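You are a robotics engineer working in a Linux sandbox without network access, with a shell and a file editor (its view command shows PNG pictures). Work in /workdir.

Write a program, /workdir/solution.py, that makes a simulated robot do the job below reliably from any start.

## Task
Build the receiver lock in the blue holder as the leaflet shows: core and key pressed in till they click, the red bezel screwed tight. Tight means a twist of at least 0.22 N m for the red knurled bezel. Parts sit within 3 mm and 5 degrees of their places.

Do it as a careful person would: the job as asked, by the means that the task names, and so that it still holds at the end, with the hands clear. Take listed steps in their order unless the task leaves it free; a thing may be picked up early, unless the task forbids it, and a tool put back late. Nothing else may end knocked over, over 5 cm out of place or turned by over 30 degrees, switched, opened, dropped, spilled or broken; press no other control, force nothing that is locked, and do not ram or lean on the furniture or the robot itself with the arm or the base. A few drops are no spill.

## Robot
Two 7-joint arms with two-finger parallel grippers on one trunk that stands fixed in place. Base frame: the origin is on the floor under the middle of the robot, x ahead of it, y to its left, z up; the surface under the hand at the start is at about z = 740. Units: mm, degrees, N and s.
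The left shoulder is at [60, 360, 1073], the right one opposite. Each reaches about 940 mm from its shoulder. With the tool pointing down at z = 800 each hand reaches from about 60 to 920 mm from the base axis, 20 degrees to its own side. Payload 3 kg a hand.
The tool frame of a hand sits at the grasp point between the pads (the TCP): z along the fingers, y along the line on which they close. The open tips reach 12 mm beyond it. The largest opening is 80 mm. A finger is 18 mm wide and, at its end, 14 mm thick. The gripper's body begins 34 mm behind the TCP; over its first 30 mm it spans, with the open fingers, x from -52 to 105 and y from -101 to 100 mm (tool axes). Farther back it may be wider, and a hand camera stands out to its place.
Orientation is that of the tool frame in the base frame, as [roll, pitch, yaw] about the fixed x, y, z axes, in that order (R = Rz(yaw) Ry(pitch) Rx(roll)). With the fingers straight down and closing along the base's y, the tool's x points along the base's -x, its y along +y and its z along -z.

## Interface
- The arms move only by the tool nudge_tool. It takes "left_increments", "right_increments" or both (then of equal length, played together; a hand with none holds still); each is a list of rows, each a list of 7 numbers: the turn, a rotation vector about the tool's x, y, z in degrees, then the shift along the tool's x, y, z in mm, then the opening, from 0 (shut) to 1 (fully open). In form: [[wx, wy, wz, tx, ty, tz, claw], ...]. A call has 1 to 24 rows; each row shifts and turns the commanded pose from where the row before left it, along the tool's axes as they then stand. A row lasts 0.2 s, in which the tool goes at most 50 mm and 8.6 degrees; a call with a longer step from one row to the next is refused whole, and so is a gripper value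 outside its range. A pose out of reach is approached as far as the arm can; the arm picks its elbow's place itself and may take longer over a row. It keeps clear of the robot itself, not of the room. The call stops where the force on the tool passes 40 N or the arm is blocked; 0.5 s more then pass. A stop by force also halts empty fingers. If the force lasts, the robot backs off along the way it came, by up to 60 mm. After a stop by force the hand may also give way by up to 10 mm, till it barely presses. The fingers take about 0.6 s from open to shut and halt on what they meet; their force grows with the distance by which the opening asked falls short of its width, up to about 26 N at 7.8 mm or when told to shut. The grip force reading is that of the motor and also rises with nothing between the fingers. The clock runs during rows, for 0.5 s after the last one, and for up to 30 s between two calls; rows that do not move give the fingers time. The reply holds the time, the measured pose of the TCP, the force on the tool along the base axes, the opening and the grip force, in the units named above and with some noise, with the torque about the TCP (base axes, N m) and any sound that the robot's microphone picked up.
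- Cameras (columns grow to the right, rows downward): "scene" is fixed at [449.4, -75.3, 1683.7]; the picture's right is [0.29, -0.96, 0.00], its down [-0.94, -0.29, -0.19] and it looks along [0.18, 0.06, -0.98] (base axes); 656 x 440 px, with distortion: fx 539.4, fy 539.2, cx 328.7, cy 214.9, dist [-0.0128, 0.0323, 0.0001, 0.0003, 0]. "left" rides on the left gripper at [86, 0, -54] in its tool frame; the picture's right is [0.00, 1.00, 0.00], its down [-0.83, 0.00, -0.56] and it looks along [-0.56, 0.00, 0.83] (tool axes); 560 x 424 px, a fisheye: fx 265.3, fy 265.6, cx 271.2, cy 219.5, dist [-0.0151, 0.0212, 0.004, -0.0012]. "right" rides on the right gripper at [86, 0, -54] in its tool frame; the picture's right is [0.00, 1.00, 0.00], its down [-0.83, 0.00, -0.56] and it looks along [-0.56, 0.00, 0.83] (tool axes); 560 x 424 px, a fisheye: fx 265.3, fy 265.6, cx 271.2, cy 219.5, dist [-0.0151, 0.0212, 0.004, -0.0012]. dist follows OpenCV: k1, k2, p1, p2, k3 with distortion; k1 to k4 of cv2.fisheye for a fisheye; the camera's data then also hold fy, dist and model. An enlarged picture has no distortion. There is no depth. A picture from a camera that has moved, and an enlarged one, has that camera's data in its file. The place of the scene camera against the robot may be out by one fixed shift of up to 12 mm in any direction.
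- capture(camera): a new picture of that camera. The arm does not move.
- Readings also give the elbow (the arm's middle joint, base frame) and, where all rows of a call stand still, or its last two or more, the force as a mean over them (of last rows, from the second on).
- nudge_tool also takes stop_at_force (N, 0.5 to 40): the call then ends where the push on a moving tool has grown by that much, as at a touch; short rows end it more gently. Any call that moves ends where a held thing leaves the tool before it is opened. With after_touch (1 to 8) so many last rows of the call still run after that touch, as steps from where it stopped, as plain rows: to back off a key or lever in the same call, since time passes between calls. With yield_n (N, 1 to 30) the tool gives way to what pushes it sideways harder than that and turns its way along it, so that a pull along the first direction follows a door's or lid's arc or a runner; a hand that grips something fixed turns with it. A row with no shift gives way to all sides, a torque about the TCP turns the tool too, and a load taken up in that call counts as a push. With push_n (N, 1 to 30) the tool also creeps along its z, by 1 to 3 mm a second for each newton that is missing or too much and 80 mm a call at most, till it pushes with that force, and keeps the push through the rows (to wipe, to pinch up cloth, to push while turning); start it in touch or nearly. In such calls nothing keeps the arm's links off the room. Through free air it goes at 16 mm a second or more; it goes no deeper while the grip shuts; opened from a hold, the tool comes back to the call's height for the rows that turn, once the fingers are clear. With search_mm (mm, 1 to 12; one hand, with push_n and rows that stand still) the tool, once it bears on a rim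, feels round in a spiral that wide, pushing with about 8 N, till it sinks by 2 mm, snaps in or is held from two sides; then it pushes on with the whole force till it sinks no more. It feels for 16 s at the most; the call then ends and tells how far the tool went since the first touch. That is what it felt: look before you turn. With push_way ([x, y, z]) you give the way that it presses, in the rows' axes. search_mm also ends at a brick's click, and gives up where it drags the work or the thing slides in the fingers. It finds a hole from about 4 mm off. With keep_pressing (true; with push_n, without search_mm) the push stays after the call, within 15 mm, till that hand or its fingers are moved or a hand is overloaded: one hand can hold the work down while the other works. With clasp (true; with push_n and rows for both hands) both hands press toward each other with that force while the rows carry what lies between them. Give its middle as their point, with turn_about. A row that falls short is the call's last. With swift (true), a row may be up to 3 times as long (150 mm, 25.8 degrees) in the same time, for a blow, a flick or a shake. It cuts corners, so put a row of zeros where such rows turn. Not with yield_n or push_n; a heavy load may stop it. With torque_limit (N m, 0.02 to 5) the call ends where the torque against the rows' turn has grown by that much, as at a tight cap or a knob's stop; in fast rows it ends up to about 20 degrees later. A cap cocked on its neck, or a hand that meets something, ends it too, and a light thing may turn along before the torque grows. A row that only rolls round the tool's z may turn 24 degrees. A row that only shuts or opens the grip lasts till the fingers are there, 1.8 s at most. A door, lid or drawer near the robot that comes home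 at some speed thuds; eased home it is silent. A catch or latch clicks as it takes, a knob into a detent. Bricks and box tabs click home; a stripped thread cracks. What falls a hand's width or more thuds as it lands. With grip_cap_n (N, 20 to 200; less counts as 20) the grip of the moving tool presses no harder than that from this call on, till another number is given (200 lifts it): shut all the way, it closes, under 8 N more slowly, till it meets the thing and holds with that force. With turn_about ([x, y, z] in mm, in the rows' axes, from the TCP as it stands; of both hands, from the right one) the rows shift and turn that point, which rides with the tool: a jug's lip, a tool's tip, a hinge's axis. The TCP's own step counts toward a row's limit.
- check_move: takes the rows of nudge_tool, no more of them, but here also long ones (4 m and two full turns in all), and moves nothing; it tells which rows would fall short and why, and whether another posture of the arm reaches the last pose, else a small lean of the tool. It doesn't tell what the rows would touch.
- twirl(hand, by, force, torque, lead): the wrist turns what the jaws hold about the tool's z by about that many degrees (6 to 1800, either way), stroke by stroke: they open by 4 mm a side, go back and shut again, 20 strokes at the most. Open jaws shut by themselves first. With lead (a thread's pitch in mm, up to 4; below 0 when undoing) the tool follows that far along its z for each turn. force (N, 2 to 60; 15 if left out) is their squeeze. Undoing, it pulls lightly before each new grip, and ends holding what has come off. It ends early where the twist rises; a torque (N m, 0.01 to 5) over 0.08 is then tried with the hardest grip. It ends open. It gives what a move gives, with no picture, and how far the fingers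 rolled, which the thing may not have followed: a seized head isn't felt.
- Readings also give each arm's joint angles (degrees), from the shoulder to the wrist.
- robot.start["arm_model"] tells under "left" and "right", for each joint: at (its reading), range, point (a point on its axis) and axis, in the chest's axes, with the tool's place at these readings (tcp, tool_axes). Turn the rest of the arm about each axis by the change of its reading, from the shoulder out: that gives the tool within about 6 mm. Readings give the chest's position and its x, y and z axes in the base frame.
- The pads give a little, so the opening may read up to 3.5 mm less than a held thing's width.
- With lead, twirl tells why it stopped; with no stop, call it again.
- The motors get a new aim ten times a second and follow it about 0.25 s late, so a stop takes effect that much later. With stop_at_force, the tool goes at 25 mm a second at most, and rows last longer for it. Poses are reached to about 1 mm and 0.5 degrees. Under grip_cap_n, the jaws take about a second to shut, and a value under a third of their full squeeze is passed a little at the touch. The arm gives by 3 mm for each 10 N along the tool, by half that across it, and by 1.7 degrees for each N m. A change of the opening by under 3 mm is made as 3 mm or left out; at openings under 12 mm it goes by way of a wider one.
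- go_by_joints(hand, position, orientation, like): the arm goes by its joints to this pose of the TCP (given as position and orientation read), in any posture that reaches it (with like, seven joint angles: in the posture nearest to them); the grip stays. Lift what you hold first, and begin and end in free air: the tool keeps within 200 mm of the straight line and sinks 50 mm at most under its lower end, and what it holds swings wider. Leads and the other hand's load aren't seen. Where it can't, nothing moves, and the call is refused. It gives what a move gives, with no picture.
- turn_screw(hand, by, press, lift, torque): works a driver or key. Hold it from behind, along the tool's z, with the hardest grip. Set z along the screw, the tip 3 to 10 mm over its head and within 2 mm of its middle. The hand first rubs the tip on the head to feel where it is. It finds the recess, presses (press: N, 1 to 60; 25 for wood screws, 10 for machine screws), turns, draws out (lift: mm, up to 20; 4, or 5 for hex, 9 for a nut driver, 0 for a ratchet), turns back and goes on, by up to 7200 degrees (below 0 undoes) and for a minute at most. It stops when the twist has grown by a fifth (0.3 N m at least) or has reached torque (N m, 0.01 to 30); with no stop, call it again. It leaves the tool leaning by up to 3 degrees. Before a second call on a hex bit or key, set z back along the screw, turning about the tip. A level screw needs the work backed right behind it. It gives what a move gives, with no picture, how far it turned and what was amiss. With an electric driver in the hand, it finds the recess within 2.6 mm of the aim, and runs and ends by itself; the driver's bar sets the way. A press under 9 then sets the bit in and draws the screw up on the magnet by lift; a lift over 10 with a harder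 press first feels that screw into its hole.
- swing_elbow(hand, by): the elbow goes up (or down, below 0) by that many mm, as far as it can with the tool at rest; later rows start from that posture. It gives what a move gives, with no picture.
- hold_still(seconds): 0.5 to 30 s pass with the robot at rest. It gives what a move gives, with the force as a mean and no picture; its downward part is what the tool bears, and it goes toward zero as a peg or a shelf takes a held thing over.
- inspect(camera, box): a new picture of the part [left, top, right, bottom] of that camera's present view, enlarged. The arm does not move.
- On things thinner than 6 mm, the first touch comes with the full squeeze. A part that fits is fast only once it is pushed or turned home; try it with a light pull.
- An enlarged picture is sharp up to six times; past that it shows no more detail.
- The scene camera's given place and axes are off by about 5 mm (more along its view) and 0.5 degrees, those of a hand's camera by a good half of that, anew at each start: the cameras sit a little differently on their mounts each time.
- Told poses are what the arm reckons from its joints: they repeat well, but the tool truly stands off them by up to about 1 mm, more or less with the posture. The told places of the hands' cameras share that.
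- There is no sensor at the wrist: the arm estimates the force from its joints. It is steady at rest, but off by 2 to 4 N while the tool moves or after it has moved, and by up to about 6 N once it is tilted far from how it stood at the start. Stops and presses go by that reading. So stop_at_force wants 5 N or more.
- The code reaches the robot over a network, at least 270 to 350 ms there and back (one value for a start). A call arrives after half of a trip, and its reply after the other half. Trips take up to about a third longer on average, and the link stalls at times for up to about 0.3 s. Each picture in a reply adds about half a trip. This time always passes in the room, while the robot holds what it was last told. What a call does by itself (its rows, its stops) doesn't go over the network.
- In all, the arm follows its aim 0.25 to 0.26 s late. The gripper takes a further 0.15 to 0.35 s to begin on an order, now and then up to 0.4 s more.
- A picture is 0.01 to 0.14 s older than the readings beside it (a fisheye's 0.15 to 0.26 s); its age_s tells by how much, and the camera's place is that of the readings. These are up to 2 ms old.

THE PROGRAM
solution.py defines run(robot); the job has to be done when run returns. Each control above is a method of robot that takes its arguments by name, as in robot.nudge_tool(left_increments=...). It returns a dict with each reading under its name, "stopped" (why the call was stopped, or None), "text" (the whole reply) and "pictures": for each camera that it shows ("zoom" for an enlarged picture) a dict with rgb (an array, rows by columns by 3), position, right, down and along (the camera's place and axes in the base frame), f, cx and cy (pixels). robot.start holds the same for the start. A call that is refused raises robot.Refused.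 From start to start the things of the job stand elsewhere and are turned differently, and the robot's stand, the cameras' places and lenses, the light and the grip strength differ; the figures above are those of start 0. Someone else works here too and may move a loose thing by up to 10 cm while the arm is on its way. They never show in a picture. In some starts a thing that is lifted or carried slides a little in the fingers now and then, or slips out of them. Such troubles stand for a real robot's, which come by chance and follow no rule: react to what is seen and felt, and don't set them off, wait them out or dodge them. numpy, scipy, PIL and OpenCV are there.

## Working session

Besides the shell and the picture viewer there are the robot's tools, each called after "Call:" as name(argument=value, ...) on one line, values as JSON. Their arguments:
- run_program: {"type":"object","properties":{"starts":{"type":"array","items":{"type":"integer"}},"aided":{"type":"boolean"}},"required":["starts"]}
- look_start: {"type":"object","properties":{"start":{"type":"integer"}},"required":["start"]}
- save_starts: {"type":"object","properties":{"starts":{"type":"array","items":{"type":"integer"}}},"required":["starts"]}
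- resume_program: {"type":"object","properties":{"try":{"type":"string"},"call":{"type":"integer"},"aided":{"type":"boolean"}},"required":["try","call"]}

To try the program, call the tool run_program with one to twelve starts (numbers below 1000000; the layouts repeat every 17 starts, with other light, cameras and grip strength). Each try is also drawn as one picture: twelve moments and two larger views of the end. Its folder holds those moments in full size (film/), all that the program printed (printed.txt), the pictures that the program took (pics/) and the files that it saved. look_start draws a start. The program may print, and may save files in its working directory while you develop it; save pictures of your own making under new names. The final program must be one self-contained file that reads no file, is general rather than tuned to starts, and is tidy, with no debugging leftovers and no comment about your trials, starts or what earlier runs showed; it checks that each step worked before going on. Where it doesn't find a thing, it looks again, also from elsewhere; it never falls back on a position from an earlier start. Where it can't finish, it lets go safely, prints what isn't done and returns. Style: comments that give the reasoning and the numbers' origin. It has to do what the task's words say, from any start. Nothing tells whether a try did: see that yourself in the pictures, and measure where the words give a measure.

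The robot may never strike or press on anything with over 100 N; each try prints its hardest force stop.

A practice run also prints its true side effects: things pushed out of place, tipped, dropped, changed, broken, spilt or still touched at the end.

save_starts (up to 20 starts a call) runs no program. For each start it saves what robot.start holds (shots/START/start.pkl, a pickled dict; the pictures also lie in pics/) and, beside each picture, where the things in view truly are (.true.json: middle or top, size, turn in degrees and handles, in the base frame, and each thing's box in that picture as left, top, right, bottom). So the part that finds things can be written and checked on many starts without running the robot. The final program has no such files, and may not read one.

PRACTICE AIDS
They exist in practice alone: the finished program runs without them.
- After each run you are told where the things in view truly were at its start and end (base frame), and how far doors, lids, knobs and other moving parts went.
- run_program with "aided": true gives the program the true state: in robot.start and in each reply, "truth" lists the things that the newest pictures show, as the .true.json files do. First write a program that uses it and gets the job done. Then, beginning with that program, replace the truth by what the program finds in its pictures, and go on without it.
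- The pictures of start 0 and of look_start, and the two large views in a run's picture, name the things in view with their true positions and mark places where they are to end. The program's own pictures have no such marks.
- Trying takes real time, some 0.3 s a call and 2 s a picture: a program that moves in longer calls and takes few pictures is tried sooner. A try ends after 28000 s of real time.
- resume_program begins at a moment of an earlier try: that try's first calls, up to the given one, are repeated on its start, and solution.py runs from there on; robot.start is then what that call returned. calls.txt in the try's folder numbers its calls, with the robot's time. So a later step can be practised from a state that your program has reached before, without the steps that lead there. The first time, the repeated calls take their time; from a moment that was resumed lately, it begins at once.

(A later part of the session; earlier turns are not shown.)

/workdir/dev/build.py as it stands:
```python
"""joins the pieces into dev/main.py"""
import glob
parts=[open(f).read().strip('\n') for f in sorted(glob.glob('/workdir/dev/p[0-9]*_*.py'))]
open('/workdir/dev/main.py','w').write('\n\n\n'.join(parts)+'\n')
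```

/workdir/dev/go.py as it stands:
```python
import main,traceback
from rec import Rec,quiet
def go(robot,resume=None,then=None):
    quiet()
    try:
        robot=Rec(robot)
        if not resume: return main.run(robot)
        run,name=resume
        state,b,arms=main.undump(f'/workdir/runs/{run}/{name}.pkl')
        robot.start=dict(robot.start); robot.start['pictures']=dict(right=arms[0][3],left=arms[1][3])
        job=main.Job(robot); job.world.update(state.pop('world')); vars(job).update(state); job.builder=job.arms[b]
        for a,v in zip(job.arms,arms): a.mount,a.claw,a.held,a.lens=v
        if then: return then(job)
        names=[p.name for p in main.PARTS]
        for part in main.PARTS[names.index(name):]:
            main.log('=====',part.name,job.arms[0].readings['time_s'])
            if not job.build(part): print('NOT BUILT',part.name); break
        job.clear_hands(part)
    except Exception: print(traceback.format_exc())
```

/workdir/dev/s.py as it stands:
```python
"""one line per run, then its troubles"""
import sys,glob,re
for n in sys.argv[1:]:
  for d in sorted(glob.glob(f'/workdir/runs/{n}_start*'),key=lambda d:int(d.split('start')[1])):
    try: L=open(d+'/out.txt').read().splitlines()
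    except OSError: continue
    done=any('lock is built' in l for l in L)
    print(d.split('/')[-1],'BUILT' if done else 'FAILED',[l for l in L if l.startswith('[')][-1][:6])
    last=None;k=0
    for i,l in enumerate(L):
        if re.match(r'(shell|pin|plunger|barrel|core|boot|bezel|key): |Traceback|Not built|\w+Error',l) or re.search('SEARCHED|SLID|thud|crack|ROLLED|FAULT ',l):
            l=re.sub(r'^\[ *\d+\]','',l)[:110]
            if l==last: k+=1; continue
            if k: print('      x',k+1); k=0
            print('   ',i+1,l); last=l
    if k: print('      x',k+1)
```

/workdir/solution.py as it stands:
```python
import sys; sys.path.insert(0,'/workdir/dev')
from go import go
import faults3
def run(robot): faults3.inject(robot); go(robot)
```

Call:
run_program(starts=[110,111,112,113,114,115], aided=true)

```text
start 110: the program ran to its end; ended at 1397 s after 622 calls; force stops 0; side effects: none; picture: runs/043_start110/film.png
truly, at the start (base frame, mm): blue lock holder middle [606.0, -201.0, 756.0], turned -73.0 degrees; chrome lock shell middle [744.0, 163.0, 779.0], turned -21.0 degrees; long steel pin middle [743.0, 62.0, 765.0], turned 1.0 degrees; dark plunger middle [767.0, -106.0, 750.0], turned -125.0 degrees; brass barrel middle [608.0, 208.0, 750.0], turned -1.0 degrees; rubber boot middle [668.0, 144.0, 762.0], turned -117.0 degrees; black faced core middle [699.0, -58.0, 757.0], turned -95.0 degrees; red knurled bezel middle [604.0, 62.0, 756.0], turned -14.0 degrees; orange key middle [601.0, -20.0, 775.0], turned -90.0 degrees; receiver parts board middle [665.0, 55.0, 752.0], turned -90.0 degrees; receiver lock leaflet middle [919.0, -183.0, 873.0], turned -90.0 degrees
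truly, at the end (base frame, mm): blue lock holder middle [606.0, -201.0, 756.0], turned -73.0 degrees; chrome lock shell middle [590.0, -146.0, 790.0], turned -72.0 degrees; long steel pin middle [605.0, -197.0, 771.0], turned -163.0 degrees; dark plunger middle [589.0, -146.0, 784.0], turned -57.0 degrees; brass barrel middle [590.0, -146.0, 807.0], turned 106.0 degrees; rubber boot middle [590.0, -147.0, 797.0], turned -161.0 degrees; black faced core middle [590.0, -146.0, 814.0], turned 107.0 degrees; red knurled bezel middle [590.0, -146.0, 817.0], turned -65.0 degrees; orange key middle [590.0, -147.0, 833.0], turned 108.0 degrees; green t-shirt middle [613.0, -747.0, 781.0], its own corners (two of the hem, then the upper outer ends) [[744.0, -748.0, 743.0], [597.0, -771.0, 742.0], [710.0, -642.0, 741.0], [698.0, -813.0, 741.0]], the middle of its top edge [483.0, -721.0, 748.0], 13% lying open
FAULTS {'plunger': 'drag', 'barrel': 'bezel', 'core': 'drag', 'bezel': 'key'}

start 111: the program ran to its end; ended at 1449 s after 645 calls; force stops 0; side effects: none; picture: runs/043_start111/film.png
truly, at the start (base frame, mm): blue lock holder middle [658.0, -65.0, 756.0], turned 16.0 degrees; chrome lock shell middle [665.0, 353.0, 779.0], turned 61.0 degrees; long steel pin middle [743.0, 262.0, 765.0], turned 1.0 degrees; dark plunger middle [773.0, 152.0, 759.0], turned 84.0 degrees; brass barrel middle [557.0, 209.0, 762.0], turned -87.0 degrees; rubber boot middle [713.0, 144.0, 762.0], turned 173.0 degrees; black faced core middle [636.0, 251.0, 758.0], turned 62.0 degrees; red knurled bezel middle [591.0, 124.0, 753.0], turned 162.0 degrees; orange key middle [601.0, 180.0, 775.0], turned -90.0 degrees; receiver parts board middle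 [665.0, 255.0, 752.0], turned -90.0 degrees
truly, at the end (base frame, mm): blue lock holder middle [658.0, -65.0, 756.0], turned 16.0 degrees; chrome lock shell middle [603.0, -81.0, 790.0], turned -164.0 degrees; long steel pin middle [654.0, -66.0, 771.0], turned -74.0 degrees; rubber boot middle [603.0, -80.0, 797.0], turned 151.0 degrees; black faced core middle [603.0, -80.0, 814.0], turned -166.0 degrees; red knurled bezel middle [603.0, -81.0, 817.0], turned 117.0 degrees; orange key middle [603.0, -80.0, 832.0], turned -162.0 degrees; green t-shirt middle [613.0, -547.0, 781.0], its own corners (two of the hem, then the upper outer ends) [[744.0, -548.0, 743.0], [597.0, -571.0, 742.0], [710.0, -442.0, 741.0], [698.0, -613.0, 741.0]], the middle of its top edge [483.0, -521.0, 748.0], 13% lying open; receiver parts board middle [665.0, 255.0, 752.0], turned -90.0 degrees
FAULTS {'plunger': 'drag', 'barrel': 'core', 'core': 'drag'}

start 112: the program ran to its end; ended at 1479 s after 681 calls; force stops 0; side effects: none; picture: runs/043_start112/film.png
truly, at the start (base frame, mm): blue lock holder middle [732.0, -123.0, 756.0], turned -50.0 degrees; chrome lock shell middle [851.0, 274.0, 779.0], turned -158.0 degrees; long steel pin middle [843.0, 162.0, 765.0], turned 1.0 degrees; dark plunger middle [733.0, 131.0, 759.0], turned 160.0 degrees; brass barrel middle [732.0, 66.0, 762.0], turned 85.0 degrees; rubber boot middle [709.0, 250.0, 762.0], turned 39.0 degrees; black faced core middle [662.0, 178.0, 758.0], turned 9.0 degrees; red knurled bezel middle [822.0, 42.0, 756.0], turned -171.0 degrees; orange key middle [701.0, 80.0, 775.0], turned -90.0 degrees; receiver parts board middle [765.0, 155.0, 752.0], turned -90.0 degrees
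truly, at the end (base frame, mm): blue lock holder middle [732.0, -123.0, 756.0], turned -50.0 degrees; chrome lock shell middle [695.0, -79.0, 790.0], turned 131.0 degrees; long steel pin middle [729.0, -120.0, 771.0], turned -142.0 degrees; rubber boot middle [695.0, -79.0, 797.0], turned 40.0 degrees; black faced core middle [696.0, -79.0, 814.0], turned 131.0 degrees; red knurled bezel middle [695.0, -79.0, 817.0], turned 151.0 degrees; orange key middle [696.0, -79.0, 832.0], turned -49.0 degrees; green t-shirt middle [713.0, -647.0, 781.0], its own corners (two of the hem, then the upper outer ends) [[844.0, -648.0, 743.0], [697.0, -671.0, 742.0], [810.0, -542.0, 741.0], [798.0, -713.0, 741.0]], the middle of its top edge [583.0, -621.0, 748.0], 13% lying open
FAULTS {'plunger': 'drag', 'barrel': 'core', 'core': 'drag', 'bezel': 'key'}

start 113: the program ran to its end; ended at 1437 s after 646 calls; force stops 0; side effects: none; picture: runs/043_start113/film.png
truly, at the start (base frame, mm): blue lock holder middle [711.0, -179.0, 756.0], turned 131.0 degrees; chrome lock shell middle [807.0, -32.0, 775.0], turned -65.0 degrees; long steel pin middle [793.0, 112.0, 765.0], turned 3.0 degrees; dark plunger middle [743.0, 162.0, 759.0], turned -153.0 degrees; brass barrel middle [703.0, 224.0, 762.0], turned -177.0 degrees; rubber boot middle [659.0, 217.0, 762.0], turned 82.0 degrees; black faced core middle [717.0, 45.0, 758.0], turned -25.0 degrees; red knurled bezel middle [668.0, 125.0, 756.0], turned 94.0 degrees; orange key middle [651.0, 30.0, 775.0], turned -90.0 degrees; receiver parts board middle [715.0, 105.0, 752.0], turned -90.0 degrees
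truly, at the end (base frame, mm): blue lock holder middle [711.0, -179.0, 756.0], turned 131.0 degrees; chrome lock shell middle [748.0, -223.0, 790.0], turned -49.0 degrees; long steel pin middle [714.0, -183.0, 771.0], turned 41.0 degrees; dark plunger middle [749.0, -222.0, 784.0], turned 172.0 degrees; brass barrel middle [748.0, -223.0, 807.0], turned 129.0 degrees; rubber boot middle [749.0, -222.0, 797.0], turned 78.0 degrees; black faced core middle [748.0, -223.0, 814.0], turned 128.0 degrees; red knurled bezel middle [748.0, -223.0, 817.0], turned 28.0 degrees; orange key middle [748.0, -222.0, 833.0], turned -48.0 degrees; green t-shirt middle [663.0, -697.0, 781.0], its own corners (two of the hem, then the upper outer ends) [[794.0, -698.0, 743.0], [647.0, -721.0, 742.0], [760.0, -592.0, 741.0], [748.0, -763.0, 741.0]], the middle of its top edge [533.0, -671.0, 748.0], 13% lying open
FAULTS {'plunger': 'drag', 'barrel': 'boot', 'core': 'drag', 'bezel': 'key', 'shell': 'drag'}

start 114: the program ran to its end; ended at 1658 s after 761 calls; force stops 0; side effects: none; picture: runs/043_start114/film.png
truly, at the start (base frame, mm): blue lock holder middle [625.0, -143.0, 756.0], turned -36.0 degrees; chrome lock shell middle [568.0, 257.0, 779.0], turned -138.0 degrees; long steel pin middle [743.0, 212.0, 765.0], turned 1.0 degrees; dark plunger middle [707.0, 211.0, 759.0], turned -104.0 degrees; brass barrel middle [694.0, 351.0, 750.0], turned 14.0 degrees; rubber boot middle [603.0, 335.0, 759.0], turned 116.0 degrees; black faced core middle [659.0, 185.0, 758.0], turned -74.0 degrees; red knurled bezel middle [600.0, 200.0, 756.0], turned -90.0 degrees; orange key middle [601.0, 130.0, 775.0], turned -90.0 degrees; receiver parts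 board middle [665.0, 205.0, 752.0], turned -90.0 degrees; receiver lock leaflet middle [909.0, 18.0, 873.0], turned -88.0 degrees
truly, at the end (base frame, mm): blue lock holder middle [625.0, -143.0, 756.0], turned -36.0 degrees; chrome lock shell middle [579.0, -109.0, 790.0], turned 144.0 degrees; long steel pin middle [621.0, -140.0, 771.0], turned 54.0 degrees; dark plunger middle [579.0, -109.0, 784.0], turned 146.0 degrees; brass barrel middle [579.0, -109.0, 807.0], turned -37.0 degrees; rubber boot middle [578.0, -109.0, 797.0], turned 116.0 degrees; black faced core middle [579.0, -109.0, 814.0], turned 146.0 degrees; red knurled bezel middle [579.0, -109.0, 817.0], turned -146.0 degrees; orange key middle [579.0, -110.0, 832.0], turned 148.0 degrees; green t-shirt middle [613.0, -597.0, 781.0], its own corners (two of the hem, then the upper outer ends) [[744.0, -598.0, 743.0], [597.0, -621.0, 742.0], [710.0, -492.0, 741.0], [698.0, -663.0, 741.0]], the middle of its top edge [483.0, -571.0, 748.0], 13% lying open
FAULTS {'plunger': 'drag', 'barrel': 'core', 'core': 'drag', 'bezel': 'key', 'boot': 'drag'}

start 115: the program ran to its end; ended at 1248 s after 565 calls; force stops 0; side effects: none; picture: runs/043_start115/film.png
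truly, at the start (base frame, mm): blue lock holder middle [662.0, -140.0, 756.0], turned -179.0 degrees; chrome lock shell middle [683.0, 221.0, 779.0], turned 106.0 degrees; long steel pin middle [735.0, 165.0, 765.0], turned 7.0 degrees; dark plunger middle [733.0, 258.0, 759.0], turned 161.0 degrees; brass barrel middle [709.0, 42.0, 762.0], turned -35.0 degrees; rubber boot middle [603.0, 250.0, 762.0], turned 49.0 degrees; black faced core middle [645.0, 52.0, 758.0], turned -165.0 degrees; red knurled bezel middle [586.0, 125.0, 756.0], turned 12.0 degrees; orange key middle [602.0, 71.0, 775.0], turned -85.0 degrees; receiver parts board middle [658.0, 151.0, 752.0], turned -85.0 degrees; receiver lock leaflet middle [914.0, -5.0, 873.0], turned -88.0 degrees; green t-shirt middle [613.0, -647.0, 781.0], its own corners (two of the hem, then the upper outer ends) [[744.0, -648.0, 743.0], [597.0, -671.0, 742.0], [710.0, -542.0, 741.0], [698.0, -713.0, 741.0]], the middle of its top edge [483.0, -621.0, 748.0], 13% lying open
truly, at the end (base frame, mm): blue lock holder middle [662.0, -140.0, 756.0], turned -179.0 degrees; chrome lock shell middle [720.0, -139.0, 790.0], turned 2.0 degrees; long steel pin middle [666.0, -140.0, 771.0], turned -90.0 degrees; dark plunger middle [720.0, -139.0, 784.0], turned -65.0 degrees; brass barrel middle [720.0, -139.0, 807.0], turned 0.0 degrees; rubber boot middle [719.0, -139.0, 797.0], turned 2.0 degrees; black faced core middle [720.0, -139.0, 814.0], turned 0.0 degrees; red knurled bezel middle [720.0, -139.0, 817.0], turned -83.0 degrees; orange key middle [721.0, -139.0, 833.0], turned -176.0 degrees; green t-shirt middle [613.0, -647.0, 781.0], its own corners (two of the hem, then the upper outer ends) [[744.0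, -648.0, 743.0], [597.0, -671.0, 742.0], [710.0, -542.0, 741.0], [698.0, -713.0, 741.0]], the middle of its top edge [483.0, -621.0, 748.0], 13% lying open
FAULTS {'plunger': 'drag', 'barrel': 'core', 'core': 'drag', 'bezel': 'key'}
```

```bash
cd /workdir; python3 dev/s.py 043 | cut -c1-150; grep -h -E "drawn|CAUGHT|set down" runs/043_*/out.txt | cut -c1-170 | head -50
```

```text
043_start110 BUILT [1690]
    128 FAULT  plunger drag [([767.0, -106.0, 750.0], 180, -125.0)]
    130 plunger: the fingers had no room to take the plunger
    137 plunger: the plunger isn't where it was
    218 FAULT  barrel bezel [([608.0, 208.0, 750.0], 90, -1.0)]
    297 FAULT  core drag [([700.0, -58.0, 757.0], 74, -95.0)]
    299 core: the fingers had no room to take the core
    322  ROLLED 119.94 87.37 [ 1.04  0.62 -0.28]
    395 FAULT boot off -2.2
    442 FAULT  bezel key [([470.0, 1.0, 747.0], 0, -23.0)]
    548  SLID [ 0.42  0.23 -0.32] [-0.04  3.48 -0.06]
043_start111 BUILT [1766]
    47 shell: stopped in row 10 (left hand): the held thing left the tool; the commanded pose is now the measured one
    150  SLID [ 0.51  0.05 -0.92] [ 0.   -4.52 -0.28]
    152 pin: the pin has slid
    195 FAULT  plunger drag [([773.0, 152.0, 759.0], 0, 84.0)]
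    198 plunger: the fingers had no room to take the plunger
    217  SLID [-4.29  0.01  1.72] [-0.03 14.04 -0.04]
    238 plunger: the plunger has slid
    274 FAULT  barrel core [([557.0, 209.0, 762.0], 0, -87.0)]
    338 FAULT  core drag [([530.0, 30.0, 749.0], 80, 40.0)]
    340 core: the fingers had no room to take the core
    437 FAULT boot off -2.2
    534  call go_by_joints right 1198.8 thud stopped (right hand): the held thing left the tool; the commanded pose is
    536 key: stopped (right hand): the held thing left the tool; the commanded pose is now the measured one
    560  SLID [-3.76 -0.    0.77] [ 0.24  0.72 -0.35]
    564  call go_by_joints right 1271.0 thud stopped (right hand): the held thing left the tool; the commanded pose is
    566 key: stopped (right hand): the held thing left the tool; the commanded pose is now the measured one
043_start112 BUILT [1970]
    145 FAULT  plunger drag [([733.0, 131.0, 759.0], 0, 160.0)]
    147 plunger: the fingers had no room to take the plunger
    213 FAULT  barrel core [([732.0, 66.0, 762.0], 0, 85.0)]
    285 FAULT  core drag [([530.0, 0.0, 749.0], 80, 20.0)]
    287 core: the fingers had no room to take the core
    368 boot: the boot isn't as it was
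    375 boot: the boot isn't where it was
    422 FAULT boot off 3
    440 FAULT  bezel key [([822.0, 42.0, 756.0], 0, -171.0)]
    455  SLID [ 2.68 -0.05 -2.04] [ 0.78 -0.74 -0.63]
    511  SEARCHED [ 1.16 -0.11  3.41] [-3.2  2.2  4.1] 1.1, -0.6, 45.7, -61.4]
043_start113 BUILT [1851]
    40 FAULT  shell drag [([807.0, -32.0, 775.0], 16, -65.0)]
    42 shell: the fingers had no room to take the shell
    107 pin: the pin has slid
    152 FAULT  plunger drag [([743.0, 162.0, 759.0], 0, -153.0)]
    154 plunger: the fingers had no room to take the plunger
    224 FAULT  barrel boot [([703.0, 224.0, 762.0], 0, -177.0)]
    305 FAULT  core drag [([717.0, 45.0, 758.0], 80, -25.0)]
    307 core: the fingers had no room to take the core
    409 boot: stopped in row 1 (right hand): the held thing left the tool; the commanded pose is now the measured one
    428 FAULT boot off 3
    477 FAULT  bezel key [([668.0, 126.0, 756.0], 0, 94.0)]
043_start114 BUILT [1935]
    146 FAULT  plunger drag [([707.0, 211.0, 759.0], 0, -104.0)]
    150 plunger: the fingers had no room to take the plunger
    200 FAULT  barrel core [([694.0, 351.0, 750.0], 90, 14.0)]
    316 FAULT  core drag [([531.0, -1.0, 749.0], 80, -100.0)]
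    318 core: the fingers had no room to take the core
    392 FAULT  boot drag [([603.0, 335.0, 759.0], 23, 116.0)]
    394 boot: the fingers had no room to take the boot
    426 FAULT boot off -3
    433 boot: the boot doesn't show in the lock
    484 FAULT  bezel key [([600.0, 200.0, 756.0], 0, -90.0)]
043_start115 BUILT [1772]
    128 FAULT  plunger drag [([733.0, 258.0, 759.0], 0, 161.0)]
    130 plunger: the fingers had no room to take the plunger
    200 FAULT  barrel core [([709.0, 42.0, 762.0], 0, -35.0)]
    263 FAULT  core drag [([530.0, -30.0, 749.0], 80, -180.0)]
    265 core: the fingers had no room to take the core
    345  SLID [-0.09 -0.    3.8 ] [-0.5   0.22 -0.  ]
    380 FAULT boot off 2.2
    399 FAULT  bezel key [([586.0, 125.0, 756.0], 0, 12.0)]
[ 377] drawn [ 20.27   0.44 -22.04] [20.  0.  0.] [0.  0.7 0.5]
[ 600] set down bezel [470.     0.22 754.35] [-0.    0.01 -1.  ] -0.32
[ 755] drawn [21.17  1.22 -4.92] [20.  0.  0.] [-2.6 -0.2  6.8]
[1060] set down key [497.29 -60.05 773.1 ] [ 0.27  0.15 -0.95] 0
[1499] set down key [460.62  -3.61 752.32] [ 0.03  0.01 -1.  ] 1.71
[ 591] drawn [20.94 -0.26 -4.13] [20.  0.  0.] [-0.5  1.5  3.3]
[ 750] set down core [535.26  34.27 752.79] [ 0.02  0.02 -1.  ] 1.42
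[ 855] drawn [19.93 -1.91 -5.49] [20.  0.  0.] [-2.6 -0.6  3.7]
[ 457] drawn [20.92 -2.06 -6.56] [20.  0.  0.] [-1.1 -2.1  4.1]
[ 692] set down plunger [532.51  -2.14 756.26] [-0.  0. -1.] 0
[ 787] set down core [536.73   2.45 754.87] [ 0.4   0.14 -0.91] 25.05
[ 894] drawn [20.22 -0.19 -4.97] [20.  0.  0.] [-0.2 -1.6  4.9]
[1216] set down key [531.17  -2.94 770.35] [-0.3   0.05 -0.95] 0
[1259] set down bezel [588.72  60.   753.46] [ 0.21  0.   -0.98] -12.24
[ 233] drawn [-17.92  -6.61  -3.24] [-19.32  -5.18   0.  ] [ 1.2 -4.1  5.8]
[ 435] drawn [21.11  0.6  -1.47] [20.  0.  0.] [-1.6 -0.6  8.4]
[ 665] set down plunger [535.22  -0.07 759.03] [ 0.  0. -1.] 0
[ 772] set down boot [529.55   0.13 755.94] [ 0.01 -0.01 -1.  ] -0.91
[ 815] set down barrel [529.89 -89.78 755.36] [ 0.  0. -1.] -0.28
[ 919] drawn [17.55  9.39 -4.56] [17.32 10.    0.  ] [-3.2  0.8  9. ]
[ 966] set down core [526.96 -71.49 756.62] [-0.    0.01 -1.  ] -0.59
[1313] set down key [531.52  -0.75 777.72] [ 0.  0. -1.] 0
[ 434] drawn [ -9.42 -16.81  -1.86] [-10.   -17.32   0.  ] [2.5 0.  6.7]
[ 572] set down core [528.93  -6.21 756.34] [-0.04 -0.24 -0.97] 14.22
[ 624] set down barrel [463.95 -62.28 755.44] [-0.02 -0.01 -1.  ] 1.22
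[ 677] set down barrel [464.71 -64.46 755.31] [-0.01 -0.01 -1.  ] 0.5
[ 807] drawn [20.39  0.16 -5.42] [20.  0.  0.] [-0.5 -0.5  6. ]
[ 960] drawn [17.51  9.89 -8.37] [17.32 10.    0.  ] [-1.1 -1.2  4.4]
[1169] set down key [527.76  -1.11 772.89] [ 0.3   0.05 -0.95] 0
[1649] set down key [511.57  -0.05 753.93] [ 0.01  0.   -1.  ] 0.7
[1745] set down key [490.56  -3.49 753.18] [-0.04 -0.02 -1.  ] -2.53
[ 359] drawn [-8.89 16.32 -0.97] [-10.    17.32   0.  ] [-0.2 -2.6  6.7]
[ 700] set down plunger [529.59 -29.6  755.91] [ 0. -0. -1.] 0
[ 808] set down core [524.75 -29.98 753.4 ] [-0.02  0.   -1.  ] 1.29
[ 906] drawn [20.28 -0.11 -5.5 ] [20.  0.  0.] [-3.7  0.   6.4]
[1076] set down boot [500.11  -0.19 761.86] [-0.01 -0.   -1.  ] -0.41
[1223] set down key [532.32 -30.72 771.67] [-0.3  -0.05 -0.95] 0
```

```bash
cd /workdir/dev; python3 build.py; python3 strip.py ../solution.py; cp ../solution.py final_044.py; wc ../solution.py; python3 -m py_compile ../solution.py && echo ok; grep -n -i -E "\blog\(|shot\(|dump\(|truth|trial|start [0-9]|run [0-9]|open\(" ../solution.py | head -20
```

```text
2435 lines; long: []
  2435  15194 121936 ../solution.py
ok
679:    rounds = max(1, math.ceil(math.log(reach / finest) / math.log(1.5)) + 1)
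987:        red, green, blue = np.log(colour / view.grey + 0.01)
2272:        # The fingertips stay 3 mm over the rail; their sides start 5 mm behind the pin's head.
```

```bash
cd /workdir; python3 -m pyflakes solution.py 2>&1 | head; sed -n 1,60p solution.py
```

```text
python3.13: No module named pyflakes
"""Builds the receiver lock in its holder: shell, pin, plunger, barrel, core, boot, bezel, key.

Every thing has a model whose edges are fitted to enlarged pictures of the hands' cameras. That
gives its pose on the table, in the fingers and in the lock to about half a mm. Each part is taken
from above, passed to the other hand if it lay the wrong way, lined up with its seat in one picture
and let down by feel. It counts as built in once it has been seen at its place; the core and the key
also have to have clicked, and the bezel to have taken its torque. After any trouble the hands get
clear, look again and go on from what they see.
"""

import math
from contextlib import suppress
from functools import cache, cached_property
from itertools import product

import cv2
import numpy as np
from scipy.ndimage import map_coordinates
from scipy.sparse import csr_matrix
from scipy.spatial.transform import Rotation

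# ----------------------------------------------------------------------------
# Poses: 4 x 4 matrices, in mm and degrees
# ----------------------------------------------------------------------------

X, Y, Z = np.eye(3)


def unit(v):
    v = np.asarray(v, float)
    return v / (np.linalg.norm(v, axis=-1, keepdims=True) + 1e-12)


def shift(x=0.0, y=0.0, z=0.0):
    pose = np.eye(4)
    pose[:3, 3] = x, y, z
    return pose


def turn(axis, degrees):
    pose = np.eye(4)
    pose[:3, :3] = cv2.Rodrigues(np.radians(degrees) * np.asarray(axis, float))[0]
    return pose


def frame(x, y, z, origin=(0, 0, 0)):
    pose = np.eye(4)
    pose[:3] = np.stack([x, y, z, origin], axis=1)
    return pose


def inverse(pose):
    back = np.eye(4)
    back[:3, :3] = pose[:3, :3].T
    back[:3, 3] = -pose[:3, :3].T @ pose[:3, 3]
    return back


def apply(pose, points):
    return np.asarray(points, float) @ pose[:3, :3].T + pose[:3, 3]
```

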